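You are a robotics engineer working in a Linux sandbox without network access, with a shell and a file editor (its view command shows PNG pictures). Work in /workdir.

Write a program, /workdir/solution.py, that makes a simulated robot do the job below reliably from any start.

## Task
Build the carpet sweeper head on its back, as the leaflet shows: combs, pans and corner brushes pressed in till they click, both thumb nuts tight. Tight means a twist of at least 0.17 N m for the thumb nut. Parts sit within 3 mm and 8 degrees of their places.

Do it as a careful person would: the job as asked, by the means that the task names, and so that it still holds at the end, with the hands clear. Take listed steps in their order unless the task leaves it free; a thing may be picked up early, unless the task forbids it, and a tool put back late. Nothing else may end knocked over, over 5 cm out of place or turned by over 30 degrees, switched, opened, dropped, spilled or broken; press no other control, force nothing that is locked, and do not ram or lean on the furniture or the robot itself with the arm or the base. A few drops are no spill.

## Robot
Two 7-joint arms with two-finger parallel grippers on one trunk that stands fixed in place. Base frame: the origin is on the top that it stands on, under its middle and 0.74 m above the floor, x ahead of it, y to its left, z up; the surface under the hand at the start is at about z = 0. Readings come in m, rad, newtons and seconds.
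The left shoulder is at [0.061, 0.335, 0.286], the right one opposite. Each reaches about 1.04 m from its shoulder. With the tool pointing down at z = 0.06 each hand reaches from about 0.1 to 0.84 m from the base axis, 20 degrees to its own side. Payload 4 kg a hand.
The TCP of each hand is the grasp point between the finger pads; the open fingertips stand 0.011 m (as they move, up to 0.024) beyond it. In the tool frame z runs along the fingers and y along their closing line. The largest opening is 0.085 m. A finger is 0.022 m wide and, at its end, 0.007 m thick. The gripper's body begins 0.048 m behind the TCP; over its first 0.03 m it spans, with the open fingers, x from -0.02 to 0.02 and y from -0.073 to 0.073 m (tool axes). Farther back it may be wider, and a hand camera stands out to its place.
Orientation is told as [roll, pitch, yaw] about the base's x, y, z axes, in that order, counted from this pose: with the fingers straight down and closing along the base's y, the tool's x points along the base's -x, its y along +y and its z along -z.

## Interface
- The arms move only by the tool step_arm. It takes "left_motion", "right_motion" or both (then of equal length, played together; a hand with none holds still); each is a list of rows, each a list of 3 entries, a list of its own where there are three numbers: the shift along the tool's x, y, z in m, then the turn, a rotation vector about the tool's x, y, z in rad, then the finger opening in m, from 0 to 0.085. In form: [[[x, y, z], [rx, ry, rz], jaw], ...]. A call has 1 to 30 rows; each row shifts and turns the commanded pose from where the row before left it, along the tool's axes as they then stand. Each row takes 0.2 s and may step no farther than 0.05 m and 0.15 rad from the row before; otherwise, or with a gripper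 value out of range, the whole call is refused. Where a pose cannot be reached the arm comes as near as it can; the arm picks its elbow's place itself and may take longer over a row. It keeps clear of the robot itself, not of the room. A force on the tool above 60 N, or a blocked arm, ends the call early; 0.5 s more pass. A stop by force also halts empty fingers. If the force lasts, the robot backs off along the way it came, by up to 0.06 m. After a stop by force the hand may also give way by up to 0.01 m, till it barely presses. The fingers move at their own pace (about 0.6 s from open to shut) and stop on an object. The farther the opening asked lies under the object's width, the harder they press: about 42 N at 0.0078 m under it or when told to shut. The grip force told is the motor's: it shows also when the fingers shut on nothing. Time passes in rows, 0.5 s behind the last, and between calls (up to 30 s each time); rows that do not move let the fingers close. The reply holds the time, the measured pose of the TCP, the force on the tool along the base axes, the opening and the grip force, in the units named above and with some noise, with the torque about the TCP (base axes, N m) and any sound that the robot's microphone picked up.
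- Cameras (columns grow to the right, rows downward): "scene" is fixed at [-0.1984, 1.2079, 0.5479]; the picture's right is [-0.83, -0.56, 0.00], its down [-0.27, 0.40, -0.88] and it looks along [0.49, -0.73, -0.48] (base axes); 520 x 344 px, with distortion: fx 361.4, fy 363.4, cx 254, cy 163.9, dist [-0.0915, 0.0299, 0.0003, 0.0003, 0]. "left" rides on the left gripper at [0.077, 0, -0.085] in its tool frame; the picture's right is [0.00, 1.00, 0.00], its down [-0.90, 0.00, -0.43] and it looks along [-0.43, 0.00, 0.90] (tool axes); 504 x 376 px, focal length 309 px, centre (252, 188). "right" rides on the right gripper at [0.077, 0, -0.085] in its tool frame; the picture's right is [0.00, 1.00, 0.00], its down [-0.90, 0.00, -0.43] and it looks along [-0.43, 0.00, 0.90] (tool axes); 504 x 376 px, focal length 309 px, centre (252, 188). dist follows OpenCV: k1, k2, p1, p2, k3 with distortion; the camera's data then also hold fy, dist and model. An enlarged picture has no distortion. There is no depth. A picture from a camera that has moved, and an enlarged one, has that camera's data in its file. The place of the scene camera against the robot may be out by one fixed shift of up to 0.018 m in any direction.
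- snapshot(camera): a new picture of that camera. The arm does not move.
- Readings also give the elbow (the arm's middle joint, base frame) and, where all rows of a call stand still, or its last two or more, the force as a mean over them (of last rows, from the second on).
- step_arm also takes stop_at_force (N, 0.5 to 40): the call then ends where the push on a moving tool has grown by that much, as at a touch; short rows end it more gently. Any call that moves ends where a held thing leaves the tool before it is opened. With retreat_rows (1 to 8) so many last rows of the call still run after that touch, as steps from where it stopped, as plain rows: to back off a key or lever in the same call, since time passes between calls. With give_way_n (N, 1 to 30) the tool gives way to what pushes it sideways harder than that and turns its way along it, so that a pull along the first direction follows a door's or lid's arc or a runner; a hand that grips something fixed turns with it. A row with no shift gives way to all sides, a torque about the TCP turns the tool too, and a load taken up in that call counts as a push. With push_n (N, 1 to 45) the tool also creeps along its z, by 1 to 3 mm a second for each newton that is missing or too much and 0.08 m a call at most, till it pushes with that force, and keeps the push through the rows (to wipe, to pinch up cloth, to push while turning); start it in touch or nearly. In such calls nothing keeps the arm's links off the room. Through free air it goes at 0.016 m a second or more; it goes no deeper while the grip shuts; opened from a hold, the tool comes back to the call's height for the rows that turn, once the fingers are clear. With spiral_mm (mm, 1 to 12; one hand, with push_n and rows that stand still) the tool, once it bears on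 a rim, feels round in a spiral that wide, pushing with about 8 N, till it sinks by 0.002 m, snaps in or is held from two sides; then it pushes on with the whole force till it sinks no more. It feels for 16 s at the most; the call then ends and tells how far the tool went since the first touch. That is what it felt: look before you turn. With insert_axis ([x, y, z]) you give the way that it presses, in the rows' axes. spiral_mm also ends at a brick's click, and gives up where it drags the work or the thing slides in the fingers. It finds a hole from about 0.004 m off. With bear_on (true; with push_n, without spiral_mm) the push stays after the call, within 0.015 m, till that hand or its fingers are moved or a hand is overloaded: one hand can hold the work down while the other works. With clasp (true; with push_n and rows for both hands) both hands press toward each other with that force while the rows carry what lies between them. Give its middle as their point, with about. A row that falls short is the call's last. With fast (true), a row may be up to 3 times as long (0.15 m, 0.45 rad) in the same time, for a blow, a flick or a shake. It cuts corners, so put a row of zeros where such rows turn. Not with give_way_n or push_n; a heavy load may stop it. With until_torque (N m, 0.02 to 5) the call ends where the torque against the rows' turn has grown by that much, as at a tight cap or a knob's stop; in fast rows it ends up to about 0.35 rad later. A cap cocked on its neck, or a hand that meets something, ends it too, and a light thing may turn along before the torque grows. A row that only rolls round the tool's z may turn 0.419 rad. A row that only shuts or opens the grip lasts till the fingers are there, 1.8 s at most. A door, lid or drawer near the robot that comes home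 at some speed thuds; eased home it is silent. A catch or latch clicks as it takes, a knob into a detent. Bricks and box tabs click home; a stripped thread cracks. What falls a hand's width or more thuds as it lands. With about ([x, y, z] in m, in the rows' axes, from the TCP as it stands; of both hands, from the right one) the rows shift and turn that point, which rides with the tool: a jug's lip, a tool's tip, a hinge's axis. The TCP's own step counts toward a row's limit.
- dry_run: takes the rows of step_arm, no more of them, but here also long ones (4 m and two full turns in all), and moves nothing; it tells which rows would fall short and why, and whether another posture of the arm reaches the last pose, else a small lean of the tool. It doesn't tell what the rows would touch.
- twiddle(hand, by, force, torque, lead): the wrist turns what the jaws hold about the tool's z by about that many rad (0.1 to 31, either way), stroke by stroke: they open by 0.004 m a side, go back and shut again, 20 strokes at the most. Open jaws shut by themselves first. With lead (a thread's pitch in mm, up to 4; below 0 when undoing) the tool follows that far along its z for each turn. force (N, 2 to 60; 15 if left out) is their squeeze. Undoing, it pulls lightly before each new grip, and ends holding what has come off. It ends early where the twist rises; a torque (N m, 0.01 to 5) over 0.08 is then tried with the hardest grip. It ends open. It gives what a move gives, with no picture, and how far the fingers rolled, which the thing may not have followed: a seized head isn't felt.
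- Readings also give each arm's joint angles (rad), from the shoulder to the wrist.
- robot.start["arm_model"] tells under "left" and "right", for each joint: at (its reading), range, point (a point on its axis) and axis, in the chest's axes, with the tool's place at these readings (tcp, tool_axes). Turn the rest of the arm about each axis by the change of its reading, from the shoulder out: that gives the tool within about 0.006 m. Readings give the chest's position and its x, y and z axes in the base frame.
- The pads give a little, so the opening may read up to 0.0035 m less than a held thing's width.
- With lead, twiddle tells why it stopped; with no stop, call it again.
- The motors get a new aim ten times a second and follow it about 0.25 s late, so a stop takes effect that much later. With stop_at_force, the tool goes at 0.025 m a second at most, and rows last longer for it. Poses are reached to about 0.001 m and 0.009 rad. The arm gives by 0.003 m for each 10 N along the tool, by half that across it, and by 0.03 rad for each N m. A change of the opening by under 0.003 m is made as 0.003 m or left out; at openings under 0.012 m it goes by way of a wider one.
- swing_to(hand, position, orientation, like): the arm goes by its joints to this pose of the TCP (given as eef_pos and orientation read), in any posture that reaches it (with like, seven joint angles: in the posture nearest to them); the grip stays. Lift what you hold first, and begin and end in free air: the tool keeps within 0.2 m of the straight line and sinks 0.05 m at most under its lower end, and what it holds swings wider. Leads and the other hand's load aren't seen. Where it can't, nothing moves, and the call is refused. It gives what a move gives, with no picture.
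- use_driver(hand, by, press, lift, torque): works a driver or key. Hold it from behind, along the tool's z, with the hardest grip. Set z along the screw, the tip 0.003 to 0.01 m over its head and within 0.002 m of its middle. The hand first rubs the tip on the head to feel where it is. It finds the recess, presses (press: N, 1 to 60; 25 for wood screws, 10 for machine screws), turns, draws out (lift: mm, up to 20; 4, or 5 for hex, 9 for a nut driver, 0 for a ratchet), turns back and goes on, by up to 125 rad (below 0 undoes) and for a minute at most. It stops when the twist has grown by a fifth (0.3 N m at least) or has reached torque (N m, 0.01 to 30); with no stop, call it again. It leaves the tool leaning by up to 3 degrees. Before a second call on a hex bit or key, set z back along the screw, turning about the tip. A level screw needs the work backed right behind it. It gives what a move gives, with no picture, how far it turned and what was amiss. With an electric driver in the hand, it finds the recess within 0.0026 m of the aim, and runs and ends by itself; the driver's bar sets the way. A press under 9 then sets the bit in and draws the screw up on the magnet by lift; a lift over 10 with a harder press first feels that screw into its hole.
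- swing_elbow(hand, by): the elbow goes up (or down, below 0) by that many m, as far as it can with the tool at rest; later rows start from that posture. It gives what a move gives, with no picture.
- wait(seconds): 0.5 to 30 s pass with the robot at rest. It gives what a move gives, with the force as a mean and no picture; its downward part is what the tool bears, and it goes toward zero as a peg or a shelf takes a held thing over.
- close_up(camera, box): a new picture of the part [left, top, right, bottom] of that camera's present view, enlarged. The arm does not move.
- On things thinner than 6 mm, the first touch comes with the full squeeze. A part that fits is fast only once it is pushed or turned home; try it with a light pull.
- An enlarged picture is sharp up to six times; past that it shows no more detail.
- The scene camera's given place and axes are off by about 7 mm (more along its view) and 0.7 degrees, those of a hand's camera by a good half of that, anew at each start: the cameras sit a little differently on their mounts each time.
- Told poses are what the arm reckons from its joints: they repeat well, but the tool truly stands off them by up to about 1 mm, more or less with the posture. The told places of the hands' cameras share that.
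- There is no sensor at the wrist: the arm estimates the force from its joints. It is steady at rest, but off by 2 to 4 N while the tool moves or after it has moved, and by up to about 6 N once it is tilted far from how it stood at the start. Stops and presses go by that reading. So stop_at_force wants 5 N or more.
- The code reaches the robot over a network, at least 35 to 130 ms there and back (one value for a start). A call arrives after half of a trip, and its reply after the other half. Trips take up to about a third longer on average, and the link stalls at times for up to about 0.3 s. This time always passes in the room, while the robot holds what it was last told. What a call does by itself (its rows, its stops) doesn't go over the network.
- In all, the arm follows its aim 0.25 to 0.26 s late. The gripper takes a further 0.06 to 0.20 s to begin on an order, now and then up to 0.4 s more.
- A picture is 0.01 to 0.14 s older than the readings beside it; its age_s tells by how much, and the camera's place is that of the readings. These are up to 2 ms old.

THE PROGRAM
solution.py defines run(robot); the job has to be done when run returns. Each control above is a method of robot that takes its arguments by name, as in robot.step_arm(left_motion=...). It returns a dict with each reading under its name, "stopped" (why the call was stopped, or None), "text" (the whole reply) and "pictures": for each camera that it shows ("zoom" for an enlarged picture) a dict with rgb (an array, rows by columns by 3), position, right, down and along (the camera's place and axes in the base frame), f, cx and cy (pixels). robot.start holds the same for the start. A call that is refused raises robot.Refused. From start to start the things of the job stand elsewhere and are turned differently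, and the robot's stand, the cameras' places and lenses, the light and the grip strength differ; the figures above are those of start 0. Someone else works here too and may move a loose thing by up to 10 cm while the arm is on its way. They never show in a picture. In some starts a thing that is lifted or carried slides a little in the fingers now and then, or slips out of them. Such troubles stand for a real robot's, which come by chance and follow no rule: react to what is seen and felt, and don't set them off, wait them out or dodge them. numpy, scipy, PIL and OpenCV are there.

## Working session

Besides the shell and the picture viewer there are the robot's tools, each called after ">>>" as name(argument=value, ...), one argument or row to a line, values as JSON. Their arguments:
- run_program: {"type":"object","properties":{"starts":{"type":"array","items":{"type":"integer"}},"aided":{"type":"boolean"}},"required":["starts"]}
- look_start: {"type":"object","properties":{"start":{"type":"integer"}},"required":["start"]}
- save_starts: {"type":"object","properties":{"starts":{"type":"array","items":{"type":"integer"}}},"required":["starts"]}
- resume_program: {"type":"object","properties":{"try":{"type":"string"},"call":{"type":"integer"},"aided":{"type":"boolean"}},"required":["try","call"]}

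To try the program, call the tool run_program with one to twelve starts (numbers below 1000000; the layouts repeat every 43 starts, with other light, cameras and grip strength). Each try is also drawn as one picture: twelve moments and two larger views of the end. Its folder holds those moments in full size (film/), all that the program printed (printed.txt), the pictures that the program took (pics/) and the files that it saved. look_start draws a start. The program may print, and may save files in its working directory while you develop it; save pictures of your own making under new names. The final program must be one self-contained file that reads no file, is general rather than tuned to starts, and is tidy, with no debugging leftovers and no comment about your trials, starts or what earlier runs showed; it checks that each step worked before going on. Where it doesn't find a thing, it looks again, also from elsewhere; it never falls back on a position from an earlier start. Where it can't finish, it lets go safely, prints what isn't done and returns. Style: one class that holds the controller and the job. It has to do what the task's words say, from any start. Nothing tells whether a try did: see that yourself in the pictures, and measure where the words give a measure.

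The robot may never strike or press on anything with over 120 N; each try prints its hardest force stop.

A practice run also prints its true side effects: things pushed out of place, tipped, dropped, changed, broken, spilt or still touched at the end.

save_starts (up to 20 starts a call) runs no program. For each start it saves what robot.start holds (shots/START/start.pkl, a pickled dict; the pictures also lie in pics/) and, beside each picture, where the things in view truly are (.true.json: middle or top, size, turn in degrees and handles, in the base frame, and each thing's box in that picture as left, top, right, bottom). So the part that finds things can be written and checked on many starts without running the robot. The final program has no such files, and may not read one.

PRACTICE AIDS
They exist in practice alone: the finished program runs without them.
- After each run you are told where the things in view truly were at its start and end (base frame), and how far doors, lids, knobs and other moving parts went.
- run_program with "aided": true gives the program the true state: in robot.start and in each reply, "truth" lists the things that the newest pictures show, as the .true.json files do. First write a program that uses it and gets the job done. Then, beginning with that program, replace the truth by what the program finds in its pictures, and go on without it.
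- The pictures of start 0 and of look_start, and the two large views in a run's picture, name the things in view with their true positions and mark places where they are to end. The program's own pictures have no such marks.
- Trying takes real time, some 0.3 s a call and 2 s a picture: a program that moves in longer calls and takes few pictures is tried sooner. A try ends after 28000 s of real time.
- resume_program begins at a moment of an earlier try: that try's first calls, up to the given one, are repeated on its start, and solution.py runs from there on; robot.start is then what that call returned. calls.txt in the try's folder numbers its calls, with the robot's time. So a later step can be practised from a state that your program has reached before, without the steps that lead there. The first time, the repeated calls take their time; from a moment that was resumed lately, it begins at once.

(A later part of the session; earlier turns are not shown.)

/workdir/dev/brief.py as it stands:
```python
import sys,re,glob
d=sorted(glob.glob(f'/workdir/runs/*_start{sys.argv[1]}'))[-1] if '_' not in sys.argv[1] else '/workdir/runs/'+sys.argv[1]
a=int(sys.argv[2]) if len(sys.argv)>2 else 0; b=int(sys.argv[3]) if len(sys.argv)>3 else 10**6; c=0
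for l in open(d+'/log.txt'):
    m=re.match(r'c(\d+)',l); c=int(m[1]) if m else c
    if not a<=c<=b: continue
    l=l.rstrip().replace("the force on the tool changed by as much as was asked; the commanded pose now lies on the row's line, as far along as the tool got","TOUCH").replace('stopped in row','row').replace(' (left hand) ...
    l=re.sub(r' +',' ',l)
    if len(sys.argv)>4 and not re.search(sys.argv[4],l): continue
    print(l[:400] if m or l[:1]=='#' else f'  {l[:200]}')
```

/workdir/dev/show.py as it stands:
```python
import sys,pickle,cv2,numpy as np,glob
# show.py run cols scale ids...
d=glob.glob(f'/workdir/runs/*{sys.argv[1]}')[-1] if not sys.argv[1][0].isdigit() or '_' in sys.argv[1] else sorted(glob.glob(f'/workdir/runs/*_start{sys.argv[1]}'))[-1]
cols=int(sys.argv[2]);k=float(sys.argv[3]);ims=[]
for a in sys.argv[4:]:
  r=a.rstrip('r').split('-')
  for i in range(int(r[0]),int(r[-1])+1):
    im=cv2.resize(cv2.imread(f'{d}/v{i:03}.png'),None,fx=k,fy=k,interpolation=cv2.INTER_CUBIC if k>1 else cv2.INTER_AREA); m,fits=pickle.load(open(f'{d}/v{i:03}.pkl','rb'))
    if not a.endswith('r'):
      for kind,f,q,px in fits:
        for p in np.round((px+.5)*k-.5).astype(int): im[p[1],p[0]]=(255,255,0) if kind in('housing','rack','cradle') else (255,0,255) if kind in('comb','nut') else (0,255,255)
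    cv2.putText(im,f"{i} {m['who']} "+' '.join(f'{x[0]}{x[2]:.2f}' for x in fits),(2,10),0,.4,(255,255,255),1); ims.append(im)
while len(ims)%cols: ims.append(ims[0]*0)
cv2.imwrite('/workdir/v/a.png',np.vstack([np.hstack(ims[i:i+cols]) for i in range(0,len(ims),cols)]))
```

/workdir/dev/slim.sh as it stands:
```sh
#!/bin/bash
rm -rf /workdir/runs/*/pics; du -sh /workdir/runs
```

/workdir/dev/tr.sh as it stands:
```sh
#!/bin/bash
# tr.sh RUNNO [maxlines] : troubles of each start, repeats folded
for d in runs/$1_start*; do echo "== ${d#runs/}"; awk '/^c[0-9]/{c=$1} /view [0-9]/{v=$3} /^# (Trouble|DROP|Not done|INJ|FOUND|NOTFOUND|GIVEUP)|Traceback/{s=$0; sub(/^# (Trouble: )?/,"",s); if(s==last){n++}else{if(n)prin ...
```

>>> run_program(
  starts=[10,0,2,11,13,21],
  aided=true,
)

```text
start 10: the program ran to its end; ended at 1237 s after 612 calls; force stops 0; side effects: none; picture: runs/019_start10/film.png
truly, at the start (base frame, m): sweeper housing middle [0.289, 0.167, 0.03], turned 94.0 degrees; brush roller middle [0.203, 0.46, 0.028], turned -105.0 degrees; wheel guard middle [0.526, -0.333, 0.004], turned -82.0 degrees; brush roller middle [0.272, 0.441, 0.028], turned -105.0 degrees; wheel guard middle [0.323, -0.132, 0.004], turned -179.0 degrees; sweeper wheel middle [0.25, -0.053, 0.03], turned -96.0 degrees; sweeper wheel middle [0.244, -0.105, 0.03], turned -96.0 degrees; sweeper wheel middle [0.239, -0.157, 0.03], turned -96.0 degrees; sweeper wheel middle [0.232, -0.208, 0.03], turned -96.0 degrees; brush comb middle [0.449, 0.245, 0.019], turned -79.0 degrees; dust pan middle [0.365, 0.502, 0.02], turned -88.0 degrees; thumb nut middle [0.138, 0.049, 0.005], turned -115.0 degrees; brush comb middle [0.43, 0.031, 0.019], turned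 -93.0 degrees; dust pan middle [0.511, 0.57, 0.02], turned -14.0 degrees; corner brush middle [0.26, -0.381, 0.01], turned -102.0 degrees; corner brush middle [0.48, -0.214, 0.01], turned 19.0 degrees
truly, at the end (base frame, m): sweeper housing middle [0.294, 0.174, 0.03], turned 91.0 degrees; brush roller middle [0.317, 0.175, 0.04], turned 91.0 degrees; wheel guard middle [0.291, 0.274, 0.048], turned -88.0 degrees; brush roller middle [0.272, 0.175, 0.04], turned 92.0 degrees; wheel guard middle [0.297, 0.074, 0.048], turned -88.0 degrees; sweeper wheel middle [0.24, 0.273, 0.04], turned -89.0 degrees; sweeper wheel middle [0.344, 0.276, 0.04], turned -89.0 degrees; brush comb middle [0.341, 0.175, 0.023], turned -89.0 degrees; dust pan middle [0.219, 0.172, 0.024], turned -89.0 degrees; thumb nut middle [0.292, 0.274, 0.058], turned -147.0 degrees; dust pan middle [0.37, 0.176, 0.024], turned -89.0 degrees; corner brush middle [0.218, 0.037, 0.054], turned 0.0 degrees; corner brush middle [0.211, 0.307, 0.054], turned 122.0 degrees; corner brush middle [0.371, 0.311, 0.054], turned 95.0 degrees; soap pump middle [0.345, 0.706, 0.062], turned -90.0 degrees; soap pump middle [0.345, 0.774, 0.062], turned -90.0 degrees
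# The sweeper head is built.
 real 1780

start 0: the program ran to its end; ended at 1794 s after 910 calls; force stops 0; side effects: none; picture: runs/019_start0/film.png
truly, at the start (base frame, m): sweeper housing middle [0.207, 0.581, 0.03], turned -177.0 degrees; brush roller middle [0.189, 0.816, 0.028], turned -65.0 degrees; wheel guard middle [0.443, 0.157, 0.004], turned 112.0 degrees; brush roller middle [0.254, 0.846, 0.028], turned -65.0 degrees; wheel guard middle [0.37, 0.324, 0.004], turned 5.0 degrees; sweeper wheel middle [0.218, 0.421, 0.03], turned -105.0 degrees; sweeper wheel middle [0.205, 0.371, 0.03], turned -105.0 degrees; sweeper wheel middle [0.191, 0.321, 0.03], turned -105.0 degrees; sweeper wheel middle [0.176, 0.271, 0.03], turned -105.0 degrees; brush comb middle [0.417, 0.662, 0.005], turned 94.0 degrees; dust pan middle [0.37, 0.86, 0.02], turned -87.0 degrees; thumb nut middle [0.41, 0.011, 0.005], turned -70.0 degrees; brush comb middle [0.467, 0.421, 0.019], turned -111.0 degrees; dust pan middle [0.55, 0.826, 0.02], turned 162.0 degrees; corner brush middle [0.293, 0.246, 0.01], turned -56.0 degrees; corner brush middle [0.28, 0.352, 0.01], turned -96.0 degrees
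truly, at the end (base frame, m): sweeper housing middle [0.204, 0.581, 0.03], turned -179.0 degrees; brush roller middle [0.205, 0.559, 0.04], turned -178.0 degrees; wheel guard middle [0.305, 0.584, 0.048], turned -179.0 degrees; brush roller middle [0.204, 0.604, 0.04], turned -178.0 degrees; wheel guard middle [0.104, 0.579, 0.048], turned -179.0 degrees; sweeper wheel middle [0.305, 0.531, 0.04], turned 1.0 degrees; sweeper wheel middle [0.303, 0.636, 0.04], turned 2.0 degrees; sweeper wheel middle [0.103, 0.631, 0.04], turned 1.0 degrees; sweeper wheel middle [0.105, 0.527, 0.04], turned 2.0 degrees; brush comb middle [0.205, 0.534, 0.023], turned 1.0 degrees; dust pan middle [0.206, 0.506, 0.024], turned 1.0 degrees; thumb nut middle [0.304, 0.584, 0.057], turned -163.0 degrees; brush comb middle [0.203, 0.628, 0.023], turned -179.0 degrees; dust pan middle [0.202, 0.657, 0.024], turned -179.0 degrees; thumb nut middle [0.104, 0.579, 0.057], turned 51.0 degrees; corner brush middle [0.341, 0.505, 0.054], turned 108.0 degrees
# Trouble: the brush is not seen between the fingers.
# Trouble: the brush is not seen between the fingers.
# Trouble: the brush is not seen between the fingers.
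# Trouble: the brush is not seen between the fingers.
# Trouble: the brush is not seen between the fingers.
# The sweeper head is built.
 real 2468

start 2: the program ran to its end; ended at 1328 s after 653 calls; force stops 0; side effects: none; picture: runs/019_start2/film.png
truly, at the start (base frame, m): sweeper housing middle [0.276, 0.24, 0.03], turned 97.0 degrees; brush roller middle [0.218, 0.529, 0.028], turned -84.0 degrees; wheel guard middle [0.413, 0.008, 0.004], turned -97.0 degrees; brush roller middle [0.29, 0.537, 0.028], turned -84.0 degrees; wheel guard middle [0.403, -0.059, 0.004], turned -82.0 degrees; sweeper wheel middle [0.225, 0.002, 0.03], turned -93.0 degrees; sweeper wheel middle [0.223, -0.05, 0.03], turned -93.0 degrees; sweeper wheel middle [0.22, -0.102, 0.03], turned -93.0 degrees; sweeper wheel middle [0.217, -0.154, 0.03], turned -93.0 degrees; brush comb middle [0.437, 0.349, 0.019], turned -89.0 degrees; dust pan middle [0.374, 0.606, 0.02], turned -97.0 degrees; thumb nut middle [0.652, -0.14, 0.005], turned 32.0 degrees; brush comb middle [0.458, 0.154, 0.019], turned -83.0 degrees; dust pan middle [0.459, 0.592, 0.02], turned -98.0 degrees; thumb nut middle [0.6, -0.005, 0.005], turned -13.0 degrees; corner brush middle [0.419, -0.219, 0.01], turned -132.0 degrees
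truly, at the end (base frame, m): sweeper housing middle [0.28, 0.245, 0.03], turned 96.0 degrees; brush roller middle [0.303, 0.248, 0.04], turned 96.0 degrees; wheel guard middle [0.27, 0.345, 0.048], turned -84.0 degrees; brush roller middle [0.258, 0.243, 0.04], turned 96.0 degrees; wheel guard middle [0.291, 0.145, 0.048], turned -84.0 degrees; sweeper wheel middle [0.239, 0.141, 0.04], turned -84.0 degrees; sweeper wheel middle [0.322, 0.351, 0.04], turned -85.0 degrees; sweeper wheel middle [0.219, 0.34, 0.04], turned -84.0 degrees; sweeper wheel middle [0.343, 0.151, 0.04], turned -85.0 degrees; brush comb middle [0.327, 0.25, 0.023], turned 96.0 degrees; dust pan middle [0.205, 0.238, 0.024], turned -84.0 degrees; thumb nut middle [0.27, 0.345, 0.057], turned -68.0 degrees; brush comb middle [0.234, 0.241, 0.023], turned -84.0 degrees; dust pan middle [0.356, 0.253, 0.024], turned -84.0 degrees; thumb nut middle [0.291, 0.146, 0.057], turned 175.0 degrees; corner brush middle [0.346, 0.388, 0.054], turned -94.0 degrees
# The sweeper head is built.
 real 1934

start 11: the program ran to its end; ended at 1386 s after 668 calls; force stops 0; side effects: none; picture: runs/019_start11/film.png
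truly, at the start (base frame, m): sweeper housing middle [0.268, 0.147, 0.03], turned -83.0 degrees; brush roller middle [0.189, 0.467, 0.028], turned -70.0 degrees; wheel guard middle [0.371, -0.09, 0.004], turned -93.0 degrees; brush roller middle [0.257, 0.492, 0.028], turned -70.0 degrees; wheel guard middle [0.41, -0.143, 0.004], turned -88.0 degrees; sweeper wheel middle [0.241, -0.062, 0.03], turned -90.0 degrees; sweeper wheel middle [0.241, -0.114, 0.03], turned -90.0 degrees; sweeper wheel middle [0.241, -0.166, 0.03], turned -90.0 degrees; sweeper wheel middle [0.24, -0.218, 0.03], turned -90.0 degrees; brush comb middle [0.46, 0.277, 0.005], turned 72.0 degrees; dust pan middle [0.401, 0.469, 0.02], turned -88.0 degrees; brush comb middle [0.429, 0.037, 0.005], turned -95.0 degrees; dust pan middle [0.551, 0.517, 0.02], turned 87.0 degrees; thumb nut middle [0.528, -0.102, 0.005], turned -39.0 degrees; corner brush middle [0.324, -0.202, 0.01], turned 149.0 degrees; corner brush middle [0.421, -0.302, 0.01], turned -7.0 degrees
truly, at the end (base frame, m): sweeper housing middle [0.268, 0.168, 0.03], turned -88.0 degrees; brush roller middle [0.29, 0.168, 0.04], turned 92.0 degrees; wheel guard middle [0.272, 0.068, 0.048], turned -88.0 degrees; brush roller middle [0.245, 0.167, 0.04], turned 92.0 degrees; wheel guard middle [0.264, 0.269, 0.048], turned -88.0 degrees; sweeper wheel middle [0.316, 0.27, 0.04], turned -88.0 degrees; sweeper wheel middle [0.212, 0.266, 0.04], turned -88.0 degrees; sweeper wheel middle [0.221, 0.066, 0.04], turned -88.0 degrees; sweeper wheel middle [0.324, 0.07, 0.04], turned -88.0 degrees; dust pan middle [0.193, 0.165, 0.024], turned -88.0 degrees; thumb nut middle [0.272, 0.068, 0.057], turned 39.0 degrees; brush comb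 middle [0.221, 0.166, 0.023], turned 92.0 degrees; dust pan middle [0.344, 0.171, 0.024], turned 92.0 degrees; thumb nut middle [0.264, 0.268, 0.057], turned 71.0 degrees; corner brush middle [0.324, -0.202, 0.01], turned 149.0 degrees; corner brush middle [0.194, 0.03, 0.055], turned 117.0 degrees
# Trouble: there is no way to bring the brush to its seat.
# Trouble: there is no way to bring the brush to its seat.
# Trouble: there is no way to bring the brush to its seat.
# Trouble: there is no way to bring the brush to its seat.
# Trouble: there is no way to bring the brush to its seat.
# Not done: 4 x brush.
 real 2090

start 13: the program ran to its end; ended at 1405 s after 713 calls; force stops 0; side effects: none; picture: runs/019_start13/film.png
truly, at the start (base frame, m): sweeper housing middle [0.231, 0.555, 0.03], turned 82.0 degrees; wheel guard middle [0.386, 0.312, 0.004], turned -93.0 degrees; brush roller middle [0.286, 0.838, 0.028], turned -98.0 degrees; wheel guard middle [0.56, 0.22, 0.004], turned 152.0 degrees; sweeper wheel middle [0.25, 0.322, 0.03], turned -97.0 degrees; sweeper wheel middle [0.244, 0.27, 0.03], turned -97.0 degrees; sweeper wheel middle [0.238, 0.219, 0.03], turned -97.0 degrees; sweeper wheel middle [0.231, 0.167, 0.03], turned -97.0 degrees; brush comb middle [0.406, 0.626, 0.019], turned -77.0 degrees; dust pan middle [0.387, 0.836, 0.02], turned -90.0 degrees; thumb nut middle [0.387, 0.229, 0.005], turned 62.0 degrees; brush comb middle [0.457, 0.433, 0.005], turned 88.0 degrees; dust pan middle [0.516, 0.899, 0.02], turned 36.0 degrees; thumb nut middle [0.392, 0.009, 0.005], turned -36.0 degrees; corner brush middle [0.146, 0.232, 0.01], turned -145.0 degrees; corner brush middle [0.058, 0.136, 0.01], turned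 141.0 degrees
truly, at the end (base frame, m): sweeper housing middle [0.229, 0.556, 0.03], turned 82.0 degrees; brush roller middle [0.251, 0.552, 0.04], turned -98.0 degrees; wheel guard middle [0.242, 0.654, 0.048], turned -98.0 degrees; brush roller middle [0.206, 0.559, 0.04], turned -98.0 degrees; wheel guard middle [0.214, 0.457, 0.048], turned -98.0 degrees; sweeper wheel middle [0.163, 0.464, 0.04], turned -98.0 degrees; sweeper wheel middle [0.266, 0.449, 0.04], turned -98.0 degrees; sweeper wheel middle [0.192, 0.662, 0.04], turned -98.0 degrees; sweeper wheel middle [0.295, 0.647, 0.04], turned -99.0 degrees; brush comb middle [0.182, 0.563, 0.023], turned -98.0 degrees; dust pan middle [0.304, 0.545, 0.024], turned -98.0 degrees; thumb nut middle [0.214, 0.457, 0.057], turned -48.0 degrees; brush comb middle [0.275, 0.549, 0.023], turned -98.0 degrees; dust pan middle [0.154, 0.567, 0.024], turned 82.0 degrees; thumb nut middle [0.243, 0.655, 0.058], turned 66.0 degrees; corner brush middle [0.289, 0.411, 0.054], turned -103.0 degrees
# Trouble: the nut is not in its place.
# FOUND nut v89-92 table zrow [0. 0. 1.] ([-0.0, -0.0, 0.0], 0.005, 0)
# The sweeper head is built.
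 real 1966

start 21: the program ran to its end; ended at 1434 s after 690 calls; force stops 0; side effects: none; picture: runs/019_start21/film.png
truly, at the start (base frame, m): sweeper housing middle [0.265, 0.269, 0.03], turned -97.0 degrees; brush roller middle [0.168, 0.556, 0.028], turned -91.0 degrees; wheel guard middle [0.376, 0.034, 0.004], turned 72.0 degrees; brush roller middle [0.24, 0.555, 0.028], turned -91.0 degrees; wheel guard middle [0.36, -0.056, 0.004], turned -100.0 degrees; sweeper wheel middle [0.134, 0.031, 0.03], turned -60.0 degrees; sweeper wheel middle [0.16, -0.014, 0.03], turned -60.0 degrees; sweeper wheel middle [0.186, -0.058, 0.03], turned -60.0 degrees; sweeper wheel middle [0.211, -0.104, 0.03], turned -60.0 degrees; brush comb middle [0.445, 0.265, 0.005], turned 80.0 degrees; dust pan middle [0.316, 0.582, 0.02], turned -98.0 degrees; thumb nut middle [0.43, 0.119, 0.005], turned 93.0 degrees; brush comb middle [0.611, -0.088, 0.005], turned 89.0 degrees; dust pan middle [0.526, 0.585, 0.02], turned -112.0 degrees; thumb nut middle [0.33, -0.157, 0.005], turned 103.0 degrees; corner brush middle [0.409, -0.278, 0.01], turned 153.0 degrees
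truly, at the end (base frame, m): sweeper housing middle [0.275, 0.274, 0.03], turned -99.0 degrees; brush roller middle [0.253, 0.277, 0.04], turned 81.0 degrees; wheel guard middle [0.261, 0.175, 0.048], turned 82.0 degrees; brush roller middle [0.297, 0.271, 0.04], turned 81.0 degrees; wheel guard middle [0.29, 0.372, 0.048], turned -99.0 degrees; sweeper wheel middle [0.239, 0.38, 0.04], turned -99.0 degrees; sweeper wheel middle [0.312, 0.167, 0.04], turned -99.0 degrees; sweeper wheel middle [0.341, 0.364, 0.04], turned 81.0 degrees; brush comb middle [0.229, 0.281, 0.023], turned 82.0 degrees; dust pan middle [0.35, 0.263, 0.024], turned -99.0 degrees; brush comb middle [0.322, 0.267, 0.023], turned 81.0 degrees; dust pan middle [0.2, 0.285, 0.024], turned 81.0 degrees; thumb nut middle [0.29, 0.373, 0.058], turned 19.0 degrees; corner brush middle [0.375, 0.395, 0.054], turned 133.0 degrees; corner brush middle [0.217, 0.42, 0.054], turned 25.0 degrees; corner brush middle [0.334, 0.128, 0.054], turned -20.0 degrees
# Trouble: the roller can't be gripped that way.
# The sweeper head is built.
 real 2007
```

```bash
cd /workdir; bash dev/slim.sh; python3 dev/trs.py 019; bash dev/tr.sh 019 24
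```

```text
618M	/workdir/runs
== 019_start0
 ok ok ok ok ok ok ok ok ok ok ok ok ok | v93 c533 housing is not in its place F[v94-96 table 1.00 e0 z30] ok | v100 c566 brush is not in its place F[v101-104 table 1.00 e1 z10] | v107 c600 brush slipped out of left hand F[v108-111 table 0.00 ?] ok ok ok+ F[v130-133 table -1.00 ?] | v142 c795 brush is not seen between fingers++++ ok
== 019_start10
 ok ok ok ok ok ok ok ok ok ok ok ok ok ok ok ok ok ok
== 019_start11
 ok ok ok ok ok ok ok ok ok ok ok ok ok ok miss0.9 miss1.2 miss1.4 miss1.2 miss miss1.5 | v105 c656 brush does not go into its seat | v105 c657 there is no way to bring brush to its seat+++++ | v105 c668 Not done: 4 x brush
== 019_start13
 ok ok ok miss38.9 miss38.7 ok ok ok ok ok ok ok ok ok | v88 c472 nut is not in its place F[v89-92 table 1.00 e0 z5] ok ok ok ok ok ok
== 019_start2
 ok ok ok ok ok ok ok ok ok ok ok ok ok ok ok ok ok ok
== 019_start21
 ok ok ok ok ok ok ok ok | v57 c349 roller can't be gripped that way ok ok ok ok ok ok ok ok ok ok
== 019_start0
c533 v93 the housing is not in its place.
c543 v96 FOUND housing v94-96 table zrow [0. 0. 1.] ([0.0, -0.0, -0.0], 0.03, 0)
c566 v100 the brush is not in its place.
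c579 v104 FOUND brush v101-104 table zrow [0. 0. 1.] ([1.0, -1.0, -1.0], 0.01, 0)
c600 v107 the brush slipped out of the left hand.
c615 v111 FOUND brush v108-111 table zrow [ 0. -1.  0.] None
c727 v129 the brush slipped out of the left hand.
c742 v133 FOUND brush v130-133 table zrow [ 0. -0. -1.] None
c795 v142 the brush is not seen between the fingers.
     x5
== 019_start10
== 019_start11
c656 v105 the brush does not go into its seat.
c657 v105 there is no way to bring the brush to its seat.
     x6
c668 v105 Not done: 4 x brush.
== 019_start13
c472 v88 the nut is not in its place.
c485 v92 FOUND nut v89-92 table zrow [0. 0. 1.] ([-0.0, -0.0, 0.0], 0.005, 0)
== 019_start2
== 019_start21
c349 v57 the roller can't be gripped that way.
```

```bash
cd /workdir; python3 dev/brief.py 11 560 668 | grep -v "settle" | cut -c1-210 | head -120
```

```text
c560 t1210 l lower/press/bear n4 [200.4 5.7 67.5] F [-1.19, 2.76, 22.9] o26.9 g56
c561 t1212 l lower/press/bear n4 [200.4 5.7 67.5] F [-1.37, 3.24, 25.69] o26.9 g56
c562 t1213 l lower/press/bear n4 [200.4 5.7 67.5] F [-0.94, 3.06, 32.91] o26.9 g56
c563 t1215 l lower/press/bear n4 [200.3 5.7 67.5] F [-0.46, 2.9, 40.13] o26.9 g55
c564 t1216 l lower/press/bear n4 [200.3 5.6 67.4] F [-0.53, 3.34, 42.71] o26.9 g56
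c565 t1218 l lower/press/bear n4 [200.3 5.7 67.4] F [0.23, 2.17, 44.79] o26.9 g56
c566 t1219 l lower/press/bear n4 [199.8 8.7 67.8] F [0.63, -3.31, 2.13] o26.9 g56
# lower brush False [-0.5 2.4 0.9]
c568 t1221 l insert/take_aim/travel n6 [240.4 47.7 175.1] F [-0.5, -1.2, -0.9] o26.9 g56
c569 view 96 insert/take_aim/_lk
   fit ? q0.87 [ 0. -0. -0.] [-0. 0. 0.1]
   fit housing mask q0.86 [-0.8 4.1 0.1] [ 0.2 0.1 -0.5]
   fit housing q0.93 [-0.2 -0.4 0.1] [-0. 0. -0.1]
   fit housing mask q0.84 [-0.8 4.1 0.1] [ 0.1 0.1 -0.5]
   fit housing q0.93 [-0.2 -0.4 0.1] [-0. 0. -0.1]
c570 t1225 l insert/take_aim n8 [197.4 10.4 80.1] F [0.6, -0.3, -0.6] o26.9 g56
c571 view 97 insert/take_aim/_lk
   fit ? q0.87 [ 0. -0. -0.1] [-0. -0. 0.1]
   fit housing q0.82 [0.8 0.2 0.1] [ 0. -0. -0.1]
c574 t1227 l _lw/lower/touch_down n3 [198.2 10.9 81.2] F [0.06, -0.67, -0.23] o26.9 g56
c575 t1230 l lower/touch_down/feel n11 [198.7 11.1 68. ] F [0.8, 0.4, 0.1] o26.9 g56 row 10: TOUCH
c576 t1232 l lower/touch_down/bear n4 [198.8 10.9 68. ] F [0.64, 0.88, 2.72] o26.9 g56
c577 t1233 l lower/press/bear n4 [198.8 10.8 67.9] F [-0.97, 0.86, 10.19] o26.9 g56
c578 t1234 l lower/press/bear n4 [198.8 10.8 67.9] F [-1.35, 1.72, 15.58] o26.9 g56
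c579 t1236 l lower/press/bear n4 [198.8 10.8 67.9] F [0.19, 3.36, 20.85] o26.9 g56
c580 t1237 l lower/press/bear n4 [198.8 10.8 67.9] F [-1.1, 2.84, 28.3] o26.9 g56
c581 t1238 l lower/press/bear n4 [198.8 10.8 67.9] F [-1.36, 3.78, 33.55] o26.9 g56
c582 t1240 l lower/press/bear n4 [198.8 10.8 67.8] F [-0.78, 3.78, 40.89] o26.9 g56
c583 t1241 l lower/press/bear n4 [198.8 10.8 67.8] F [0.03, 2.82, 43.0] o26.9 g56
c584 t1243 l lower/press/bear n4 [198.8 10.8 67.8] F [-0.12, 3.66, 47.94] o26.9 g56
c585 t1244 l lower/press/bear n4 [197.1 15. 67.8] F [-0.01, -2.91, 0.89] o26.9 g56
# lower brush False [-1.3 4.1 1.2]
c587 t1246 l insert/take_aim/travel n6 [239.2 51. 175.6] F [-1.3, -0.6, -1.2] o26.9 g55
c588 view 98 insert/take_aim/_lk
   fit ? q0.87 [-0. -0. -0.] [-0. -0. 0.1]
   fit housing mask q0.87 [1. 4.7 0.1] [ 0.1 0. -0.7]
   fit housing q0.89 [-0.4 -0.3 0.1] [-0. 0. -0.1]
   fit housing mask q0.86 [1. 4.7 0.1] [ 0.1 0. -0.7]
   fit housing q0.89 [-0.4 -0.3 0.1] [-0. 0. -0.1]
c589 t1250 l insert/take_aim n8 [196. 16.5 80.4] F [-0.2, -0.9, -0.5] o26.9 g56
c591 view 99 insert/take_aim/_lk
   fit ? q0.89 [ 0. -0. -0.] [-0. 0. 0.1]
   fit housing q0.85 [0.6 0.5 0.1] [ 0. 0. -0.1]
c594 t1253 l _lw/lower/touch_down n3 [196.6 15.5 81.5] F [0.25, -0.11, -0.38] o26.9 g55
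c595 t1256 l lower/touch_down/feel n11 [196.6 16.5 67.8] F [0.6, 0.7, 0.6] o26.9 g56 row 11: TOUCH
c596 t1257 l lower/touch_down/bear n4 [196.6 16.5 67.8] F [0.19, 1.04, 2.77] o26.9 g56
c597 t1259 l lower/press/bear n4 [196.6 16.4 67.7] F [-0.16, 2.15, 8.2] o26.9 g56
c598 t1260 l lower/press/bear n4 [196.6 16.4 67.7] F [-0.58, 3.81, 16.33] o26.9 g56
c599 t1262 l lower/press/bear n4 [196.6 16.4 67.7] F [0.04, 3.34, 21.15] o26.9 g56
c600 t1263 l lower/press/bear n4 [196.6 16.4 67.7] F [-0.32, 4.8, 29.11] o26.9 g55
c601 t1264 l lower/press/bear n4 [196.6 16.4 67.7] F [-1.43, 3.61, 33.87] o26.9 g56
c602 t1266 l lower/press/bear n4 [196.6 16.4 67.6] F [-0.83, 2.92, 38.64] o26.9 g56
c603 t1267 l lower/press/bear n4 [196.6 16.4 67.6] F [-0.96, 3.85, 43.89] o26.9 g56
c604 t1268 l lower/press/bear n4 [196.6 16.4 67.6] F [-0.14, 2.75, 45.99] o26.9 g56
c605 t1270 l lower/press/bear n4 [195.8 19.2 67.9] F [-0.6, -2.29, 1.47] o26.9 g56
# lower brush False [-0.6 3.6 1.4]
c607 t1272 l insert/take_aim/travel n6 [236.9 58. 175. ] F [0.6, 0.5, -1.4] o26.9 g56
c608 view 100 insert/take_aim/_lk
   fit ? q0.88 [-0. -0. -0.] [-0. -0.1 0.1]
   fit housing mask q0.88 [-0.9 2.4 0.1] [ 0.1 0.1 -0.6]
   fit housing q0.94 [-0.3 -0.3 0.1] [-0. 0. -0.1]
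   fit housing mask q0.88 [-0.9 2.4 0.1] [ 0.1 0.1 -0.6]
   fit housing q0.93 [-0.3 -0.3 0.1] [-0. 0. -0.1]
c609 t1276 l insert/take_aim n8 [194.9 19.9 80. ] F [1.4, -1.0, -0.5] o26.9 g56
c610 view 101 insert/take_aim/_lk
   fit ? q0.87 [ 0. 0. -0.] [-0. 0. 0.1]
   fit housing q0.87 [0.6 0.6 0.1] [ 0. 0. -0.1]
c613 t1279 l _lw/lower/touch_down n3 [195.7 21.8 81. ] F [1.38, -0.27, -1.0] o26.9 g55
c614 t1281 l lower/touch_down/feel n11 [195.8 21.6 67.8] F [0.9, 0.7, 0.3] o26.9 g56 row 10: TOUCH
c615 t1283 l lower/touch_down/bear n4 [196. 21.5 67.8] F [-0.23, 0.76, 2.28] o26.9 g56
c616 t1284 l lower/press/bear n4 [195.9 21.5 67.8] F [1.45, 1.01, 7.45] o26.9 g55
c617 t1285 l lower/press/bear n4 [195.9 21.5 67.7] F [1.11, 2.52, 15.62] o26.9 g56
c618 t1287 l lower/press/bear n4 [195.9 21.5 67.7] F [0.82, 3.55, 21.09] o26.9 g55
c619 t1288 l lower/press/bear n4 [195.9 21.5 67.7] F [-0.54, 2.88, 28.66] o26.9 g56
c620 t1290 l lower/press/bear n4 [195.9 21.5 67.7] F [-0.65, 3.3, 31.52] o26.9 g56
c621 t1291 l lower/press/bear n4 [195.9 21.5 67.6] F [-0.03, 3.16, 38.97] o26.9 g56
c622 t1292 l lower/press/bear n4 [195.9 21.5 67.6] F [0.82, 2.46, 43.65] o26.9 g56
c623 t1294 l lower/press/bear n4 [195.9 21.5 67.6] F [0.85, 2.84, 46.25] o26.9 g55
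c624 t1295 l lower/press/bear n4 [194.6 26.3 67.8] F [-0.94, -1.71, 0.74] o26.9 g56
# lower brush False [-1.4 4.3 1.2]
c626 t1297 l insert/take_aim/travel n6 [234.6 60.6 175.8] F [0.4, -0.7, -1.3] o26.9 g56
c627 view 102 insert/take_aim/_lk
   fit ? q0.89 [ 0. -0. -0.] [-0. 0. 0.1]
   fit housing mask q0.86 [ 0.4 5. -0.1] [ 0.1 0. -0.4]
   fit housing q0.88 [-0.4 -0.2 0.1] [-0. 0. -0.1]
   fit housing mask q0.85 [ 0.4 5. -0.1] [ 0.1 0. -0.4]
   fit housing q0.88 [-0.4 -0.2 0.2] [-0. 0. -0.1]
c628 t1301 l insert/take_aim n8 [193.7 26.2 80.1] F [1.4, -0.4, -0.4] o26.9 g56
c629 view 103 insert/take_aim/_lk
   fit ? q0.89 [ 0. 0. -0.] [-0. 0. 0.1]
   fit housing q0.82 [1. 0.5 0.1] [ 0. 0. -0.1]
c633 t1305 l _lw/lower/touch_down n3 [192.9 28. 80.8] F [0.02, -0.81, -1.46] o26.9 g56
c634 t1306 l lower/touch_down/feel n10 [193.8 28.8 76.5] F [0.9, -0.6, -0.2] o26.9 g56 row 5: TOUCH
c635 t1308 l lower/touch_down/bear n4 [193.8 28.7 76.5] F [0.76, -0.2, 2.27] o26.9 g56
# lower brush False [ 0.6 0.9 10. ]
c637 t1310 l insert/take_aim/travel n6 [234.4 66.4 175.2] F [-1.1, -0.5, -0.4] o26.9 g56
c638 view 104 insert/take_aim/_lk
   fit ? q0.89 [-0. -0. -0.1] [-0. 0. 0.1]
   fit housing mask q0.86 [-0.1 -0.3 0. ] [0.1 0. 0.2]
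   fit housing q0.94 [-0.4 -0.2 0.1] [-0. 0. -0.1]
   fit housing mask q0.86 [-0.1 -0.3 0. ] [0.1 0. 0.2]
   fit housing q0.94 [-0.4 -0.2 0.1] [-0. 0. -0.1]
c639 t1314 l insert/take_aim n8 [193. 25.6 79.9] F [1.0, -0.6, -0.3] o26.9 g56
c641 view 105 insert/take_aim/_lk
   fit ? q0.88 [ 0. -0. -0.] [-0. -0.1 0.1]
   fit housing q0.84 [0.6 0.3 0.1] [ 0. 0. -0.1]
c645 t1318 l _lw/lower/touch_down n3 [195.2 25.7 80.7] F [0.94, -0.16, -0.98] o26.9 g55
c646 t1321 l lower/touch_down/feel n10 [194.5 26. 67.8] F [-0.2, 1.6, -0.6] o26.9 g56 row 10: TOUCH
c647 t1322 l lower/touch_down/bear n4 [194.8 26. 67.8] F [-0.76, 1.0, 2.59] o26.9 g56
c648 t1324 l lower/press/bear n4 [194.8 26. 67.7] F [-0.64, 2.12, 8.14] o26.9 g56
c649 t1325 l lower/press/bear n4 [194.8 26. 67.7] F [-0.21, 2.18, 15.91] o26.9 g56
c650 t1326 l lower/press/bear n4 [194.8 25.9 67.7] F [-0.45, 3.14, 21.33] o26.9 g56
c651 t1328 l lower/press/bear n4 [194.8 26. 67.7] F [0.24, 2.65, 26.33] o26.9 g56
c652 t1329 l lower/press/bear n4 [194.8 25.9 67.6] F [-0.07, 3.98, 34.42] o26.9 g55
c653 t1330 l lower/press/bear n4 [194.8 25.9 67.6] F [0.73, 3.49, 39.38] o26.9 g56
c654 t1332 l lower/press/bear n4 [194.7 25.9 67.6] F [0.71, 3.83, 41.97] o26.9 g56
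c655 t1333 l lower/press/bear n4 [194.8 26. 67.6] F [-0.33, 2.65, 46.91] o26.9 g56
c656 t1335 l lower/press/bear n4 [193.1 29. 67.9] F [-0.96, -2.42, 0.17] o26.9 g56
# lower brush False [-2.2 3.3 1.5]
# Trouble: the brush does not go into its seat.
```

```bash
cd /workdir; python3 dev/brief.py 11 535 560 | cut -c1-210; python3 dev/brief.py 11 656 670 | cut -c1-210; grep -c snap runs/019_start11/log.txt; grep -h "heard" runs/019_start*/log.txt | grep -i "lower" | sed -E 's/.*F \[(.*)\] o([0-9.]+).*heard(.*)/\2 \1 \3/' | awk '{print $1, $4, $5,$6,$7,$8}' | grep -E "^2[5-9]" | tr '\n' ';'; python3 dev/show.py 019_start11 2 1.3 93r 94 95r 105r
```

```text
c535 t1178 l take/stand_off n5 [ 193.3 -334.9 66.9] F [1.5, 0.12, -1.41] o33.6 g0
c536 view 92 take/_lk
   fit ? mask q0.71 [ 0. -0.7 -0.5] [ 0.1 -0.1 -0. ]
   fit brush q0.87 [-0.1 0.6 0. ] [0. 0. 0.]
   fit ? mask q0.69 [-0. -0.7 -0.5] [ 0.1 -0.1 -0. ]
   fit brush q0.87 [-0. 0.7 0. ] [0. 0. 0.]
c537 t1180 l take/grip/settle n2 [ 193.3 -333. 66.2] F [0.3, -0.7, -0.3] o33.6 g0
c538 t1181 l take/grip/settle n2 [ 192.9 -333.2 66.3] F [0.4, -0.6, -0.3] o33.6 g0
c539 t1183 l take/grip/feel n9 [ 193.6 -334.7 25.3] F [0.2, -0.2, -0.2] o33.6 g0
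c540 t1184 l take/grip/settle n2 [ 192.6 -333.3 26.6] F [0.2, 0.4, -1.6] o33.6 g0
c541 t1185 l take/grip/settle n2 [ 193.1 -334.2 26.9] F [0.2, -0.6, -1.2] o33.6 g0
c542 t1187 l take/grip/set_jaw n2 [ 193. -334.2 26.5] F [0.52, -0.16, -1.43] o26.9 g55
c543 view 93 take/grip/_lk
   fit brush q0.56 [-0. -0.1 0. ] [ 0. -0. 0.]
c544 t1188 l n4 [ 193.2 -334.4 56.3] F [-0.1, 0.0, -1.0] o26.9 g56
c546 t1193 l insert/take_aim/travel n19 [243.8 47.9 176.9] F [-0.8, -0.3, -1.0] o26.9 g55
c547 view 94 insert/take_aim/_lk
   fit ? q0.87 [ 0. 0.2 -3.8] [-0. 0. 0.1]
   fit housing mask q0.86 [-2.8 -1.4 0. ] [ 0.1 0.1 -0.3]
   fit housing q0.95 [-0.1 -0.4 0.1] [-0. 0. -0.1]
   fit housing mask q0.86 [-2.9 -1.6 0.1] [ 0.1 0.1 -0.3]
   fit housing q0.95 [-0.1 -0.2 0.1] [-0. 0. -0.1]
c548 t1197 l insert/take_aim n8 [199.4 6.1 81.6] F [-0.4, 0.3, -0.1] o26.9 g56
c549 view 95 insert/take_aim/_lk
   fit ? q0.88 [ 0.1 0. -0.1] [-0. 0.1 0.1]
   fit housing q0.83 [0.6 0.4 0.2] [-0. 0. -0.1]
c551 t1198 l _lw/lower/settle n2 [200.8 5.7 80.6] F [0.3, -0.2, -1.3] o26.9 g57
c552 t1199 l _lw/lower/settle n2 [200.7 6. 80.6] F [0.0, 0.1, -1.2] o26.9 g56
c553 t1200 l _lw/lower/settle n2 [200.3 7.1 80.5] F [-0.6, 0.8, -1.6] o26.9 g56
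c554 t1201 l _lw/lower/settle n2 [200. 5.9 80.5] F [0.3, -0.4, -1.0] o26.9 g56
c555 t1202 l _lw/lower/touch_down n3 [200.1 6. 80.6] F [0.31, -0.39, -0.97] o26.9 g56
c556 t1205 l lower/touch_down/feel n10 [200.2 5.9 67.6] F [1.0, 0.3, 0.2] o26.9 g56 row 10: TOUCH
c557 t1206 l lower/touch_down/bear n4 [200.3 5.7 67.6] F [0.97, 0.6, 2.41] o26.9 g56
c558 t1208 l lower/press/bear n4 [200.3 5.7 67.6] F [1.19, 0.18, 7.1] o26.9 g56
c559 t1209 l lower/press/bear n4 [200.3 5.7 67.5] F [0.82, 1.75, 15.1] o26.9 g55
c560 t1210 l lower/press/bear n4 [200.4 5.7 67.5] F [-1.19, 2.76, 22.9] o26.9 g56
c656 t1335 l lower/press/bear n4 [193.1 29. 67.9] F [-0.96, -2.42, 0.17] o26.9 g56
# lower brush False [-2.2 3.3 1.5]
# Trouble: the brush does not go into its seat.
c657 t1336 l withdraw n4 [192.9 29.7 106.5] F [0.5, 0.0, -1.0] o26.9 g56
# Trouble: there is no way to bring the brush to its seat.
c658 t1341 l withdraw n1 [192.9 29.8 106.1] F [0.41, 0.04, -1.23] o26.9 g56
# Trouble: there is no way to bring the brush to its seat.
c659 t1348 l withdraw n1 [192.9 29.8 106.1] F [0.38, 0.05, -1.23] o26.9 g56
# Trouble: there is no way to bring the brush to its seat.
c660 t1354 l withdraw n1 [192.9 29.8 106.1] F [0.4, 0.04, -1.23] o26.9 g55
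# Trouble: there is no way to bring the brush to its seat.
c661 t1360 l withdraw n1 [192.9 29.8 106.1] F [0.35, 0.05, -1.24] o26.9 g55
# Trouble: there is no way to bring the brush to its seat.
c662 t1365 l withdraw n1 [192.9 29.8 106.1] F [0.4, 0.06, -1.25] o26.9 g56
# Trouble: there is no way to bring the brush to its seat.
c663 t1372 l put_down/feel n22 [193. 30.1 67.9] F [0.7, -0.6, 1.6] o26.9 g56 row 10: TOUCH
c664 t1373 l put_down/let_go/set_jaw n2 [193. 30.2 67.8] F [0.99, -0.63, 0.99] o34.3 g0
c665 t1374 l put_down/let_go/back_off n5 [193.3 30.2 112.8] F [-0.6, 0.0, -1.6] o34.3 g0
c667 t1382 l park/travel n30 [419.2 417.1 400.8] F [0.4, -1.1, -0.9] o84.7 g0
c668 t1386 l park/travel n17 [184.8 707.2 419.6] F [0.9, -0.5, -2.3] o84.7 g0
# Not done: 4 x brush.
  END 2090 cpu 173
4
27.2 29.14 : snap  ;27.6 21.18 : snap  ;27.2 21.85 : snap  ;27.6 27.26 : snap  ;27.8 20.26 : snap  ;27.4 23.84 : snap  ;26.6 23.69 : snap  ;28.1 35.16 : snap  ;28.2 29.61 : snap  ;27.5 33.76 : snap  ;28.2 23.34 : snap  ;27.5 38.72 : snap  ;27.6 17.98 : snap  ;27.6 29.67 : snap  ;27.6 20.06 : snap  ;28.0 23.3 : snap  ;28.0 19.47 : snap  ;27.6 20.85 : snap  ;28.0 28.21 : snap  ;27.6 30.52 : snap  ;
```

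View /workdir/v/a.png

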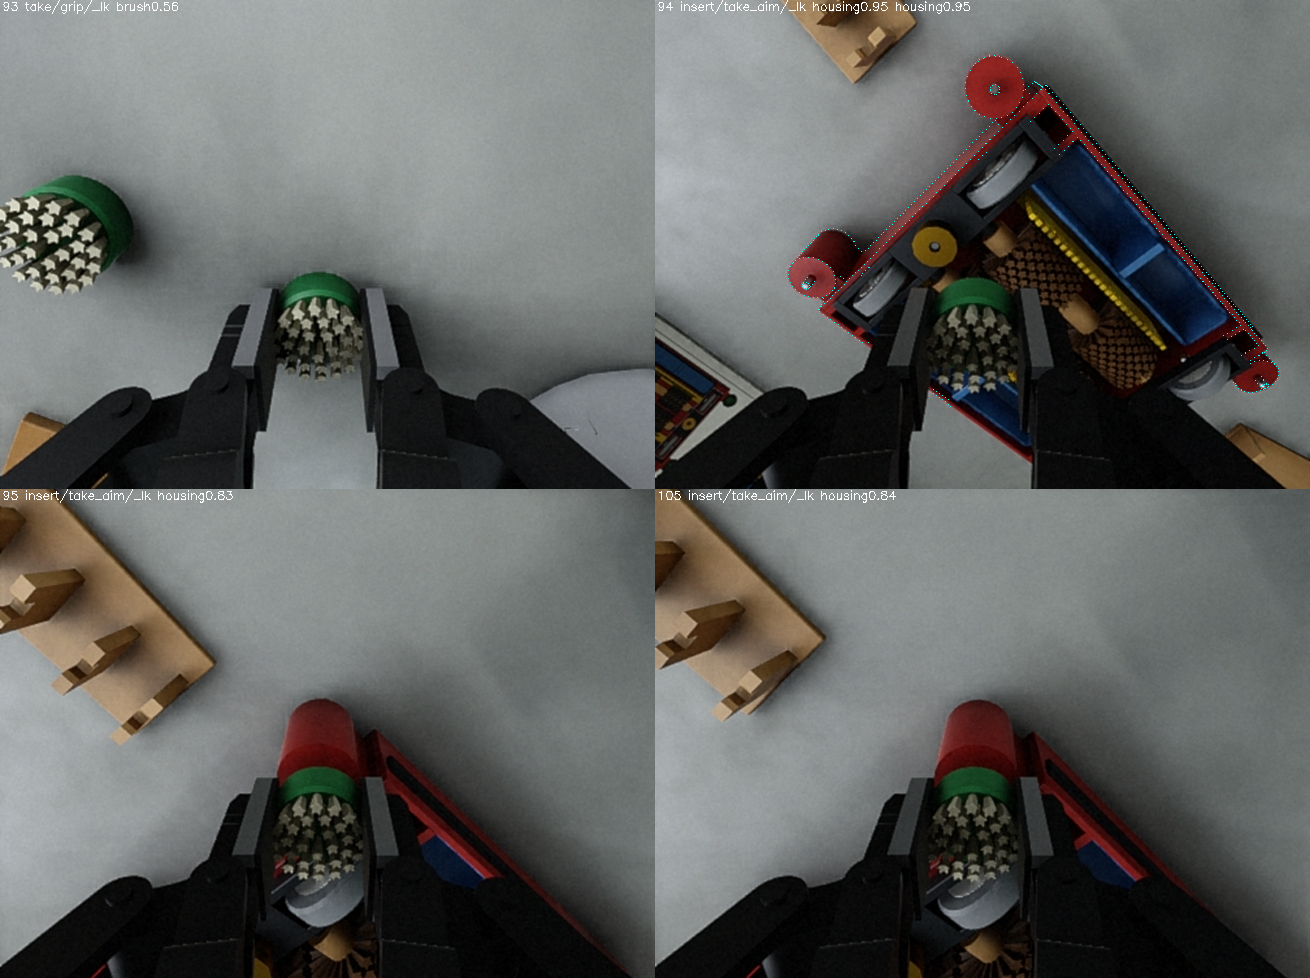

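```bash
cd /workdir; for s in 10 0 21; do python3 dev/brief.py $s 0 2000 "tighten|start_thread|lower nut" | cut -c1-330; echo; done
```

```text
c444 t653 l _lw/lower/start_thread n4 [293.8 69.2 84.1] F [1.59, -0.23, 4.04] o24.4 g53
# lower nut True [-0.2 -0.3 5.7]
c445 t718 l insert/tighten n0 [294.7 70.6 81.3] F [1.95, -1.94, -1.48] o35.9 g0 fingers rolled: 17.977 | strokes: 6
c446 t789 l insert/tighten n0 [297.4 71.7 80. ] F [3.25, -1.79, 0.62] o35.2 g0 fingers rolled: 15.882 | strokes: 6
c447 t823 l insert/tighten n0 [297. 71.9 79.7] F [2.02, 1.45, 0.36] o35.2 g0 fingers rolled: 3.368 | strokes: 4 | stopped: the twist at the wrist rose to the torque asked for
c476 t877 r _lw/lower/start_thread n22 [293.6 274.2 84.3] F [-2.46, 0.56, 3.09] o23.3 g52
# lower nut True [-0.4 0.5 4.9]
c477 t936 r insert/tighten n0 [293.1 274. 81.5] F [0.53, 1.44, -0.63] o35.2 g0 fingers rolled: 14.835 | strokes: 6
c478 t1005 r insert/tighten n0 [293.9 274.4 80.3] F [-0.32, 0.98, 0.52] o35.2 g0 fingers rolled: 15.708 | strokes: 6
c479 t1030 r insert/tighten n0 [294.3 274.3 80.2] F [0.52, 0.6, -1.04] o35.2 g0 fingers rolled: 1.833 | strokes: 3 | stopped: the twist at the wrist rose to the torque asked for

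c484 t729 l _lw/lower/start_thread n4 [304.2 581.4 84.1] F [-0.97, -0.96, 4.92] o24.8 g42
# lower nut True [-0.4 -0.1 5.4]
c485 t794 l insert/tighten n0 [304.9 581.2 81. ] F [1.26, -0.46, -1.04] o37.6 g0 fingers rolled: 17.977 | strokes: 6
c486 t866 l insert/tighten n0 [303.8 581.2 77.9] F [3.44, 0.68, 1.2] o37.2 g0 fingers rolled: 16.057 | strokes: 6
c487 t905 l insert/tighten n0 [304.1 581.5 76.8] F [0.94, -0.37, -1.07] o36.4 g0 fingers rolled: 4.014 | strokes: 4 | stopped: the twist at the wrist rose to the torque asked for
c555 t1030 l _lw/lower/start_thread n4 [262.2 777.4 84.7] F [1.22, -0.46, 3.79] o23.1 g42
# lower nut True [ 0.1 -0.2 5.9]
c556 t1093 l insert/tighten n0 [263.5 779.2 83.2] F [2.08, 0.95, 0.26] o35.2 g0 fingers rolled: 17.802 | strokes: 6
c557 t1163 l insert/tighten n0 [262.5 778.8 81.1] F [2.08, -0.92, 0.5] o35.2 g0 fingers rolled: 15.708 | strokes: 6
c558 t1200 l insert/tighten n0 [262.1 778.7 79.8] F [2.12, 1.84, -0.53] o35.2 g0 fingers rolled: 4.067 | strokes: 4 | stopped: the twist at the wrist rose to the torque asked for

c517 t857 r _lw/lower/start_thread n24 [264.3 170.3 83.5] F [-0.33, 0.74, 4.99] o23.2 g44
# lower nut True [-1.7 -0.2 5.5]
c518 t917 r insert/tighten n0 [264.7 171. 81.8] F [-1.24, 1.9, -1.88] o35.2 g0 fingers rolled: 15.01 | strokes: 6
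c519 t987 r insert/tighten n0 [263. 169.2 79.1] F [-2.39, 1.91, 0.19] o35.2 g0 fingers rolled: 15.708 | strokes: 6
c520 t1011 r insert/tighten n0 [263.9 169.1 78.5] F [-2.0, 0.29, 1.0] o35.2 g0 fingers rolled: 1.239 | strokes: 3 | stopped: the twist at the wrist rose to the torque asked for
c556 t1069 l _lw/lower/start_thread n4 [289. 367. 83.9] F [-2.61, -0.99, 2.98] o23.2 g44
# lower nut True [ 0. -0.1 6. ]
c557 t1132 l insert/tighten n0 [290. 368.6 80. ] F [1.18, -0.18, -2.02] o35.2 g0 fingers rolled: 17.977 | strokes: 6
c558 t1192 l insert/tighten n0 [291. 370.6 77.7] F [-1.56, -0.34, -0.05] o35.2 g0 fingers rolled: 13.439 | strokes: 5
c559 t1227 l insert/tighten n0 [291.2 370.7 76.5] F [-0.54, 1.36, 0.44] o35.2 g0 fingers rolled: 3.368 | strokes: 4 | stopped: the twist at the wrist rose to the torque asked for
```

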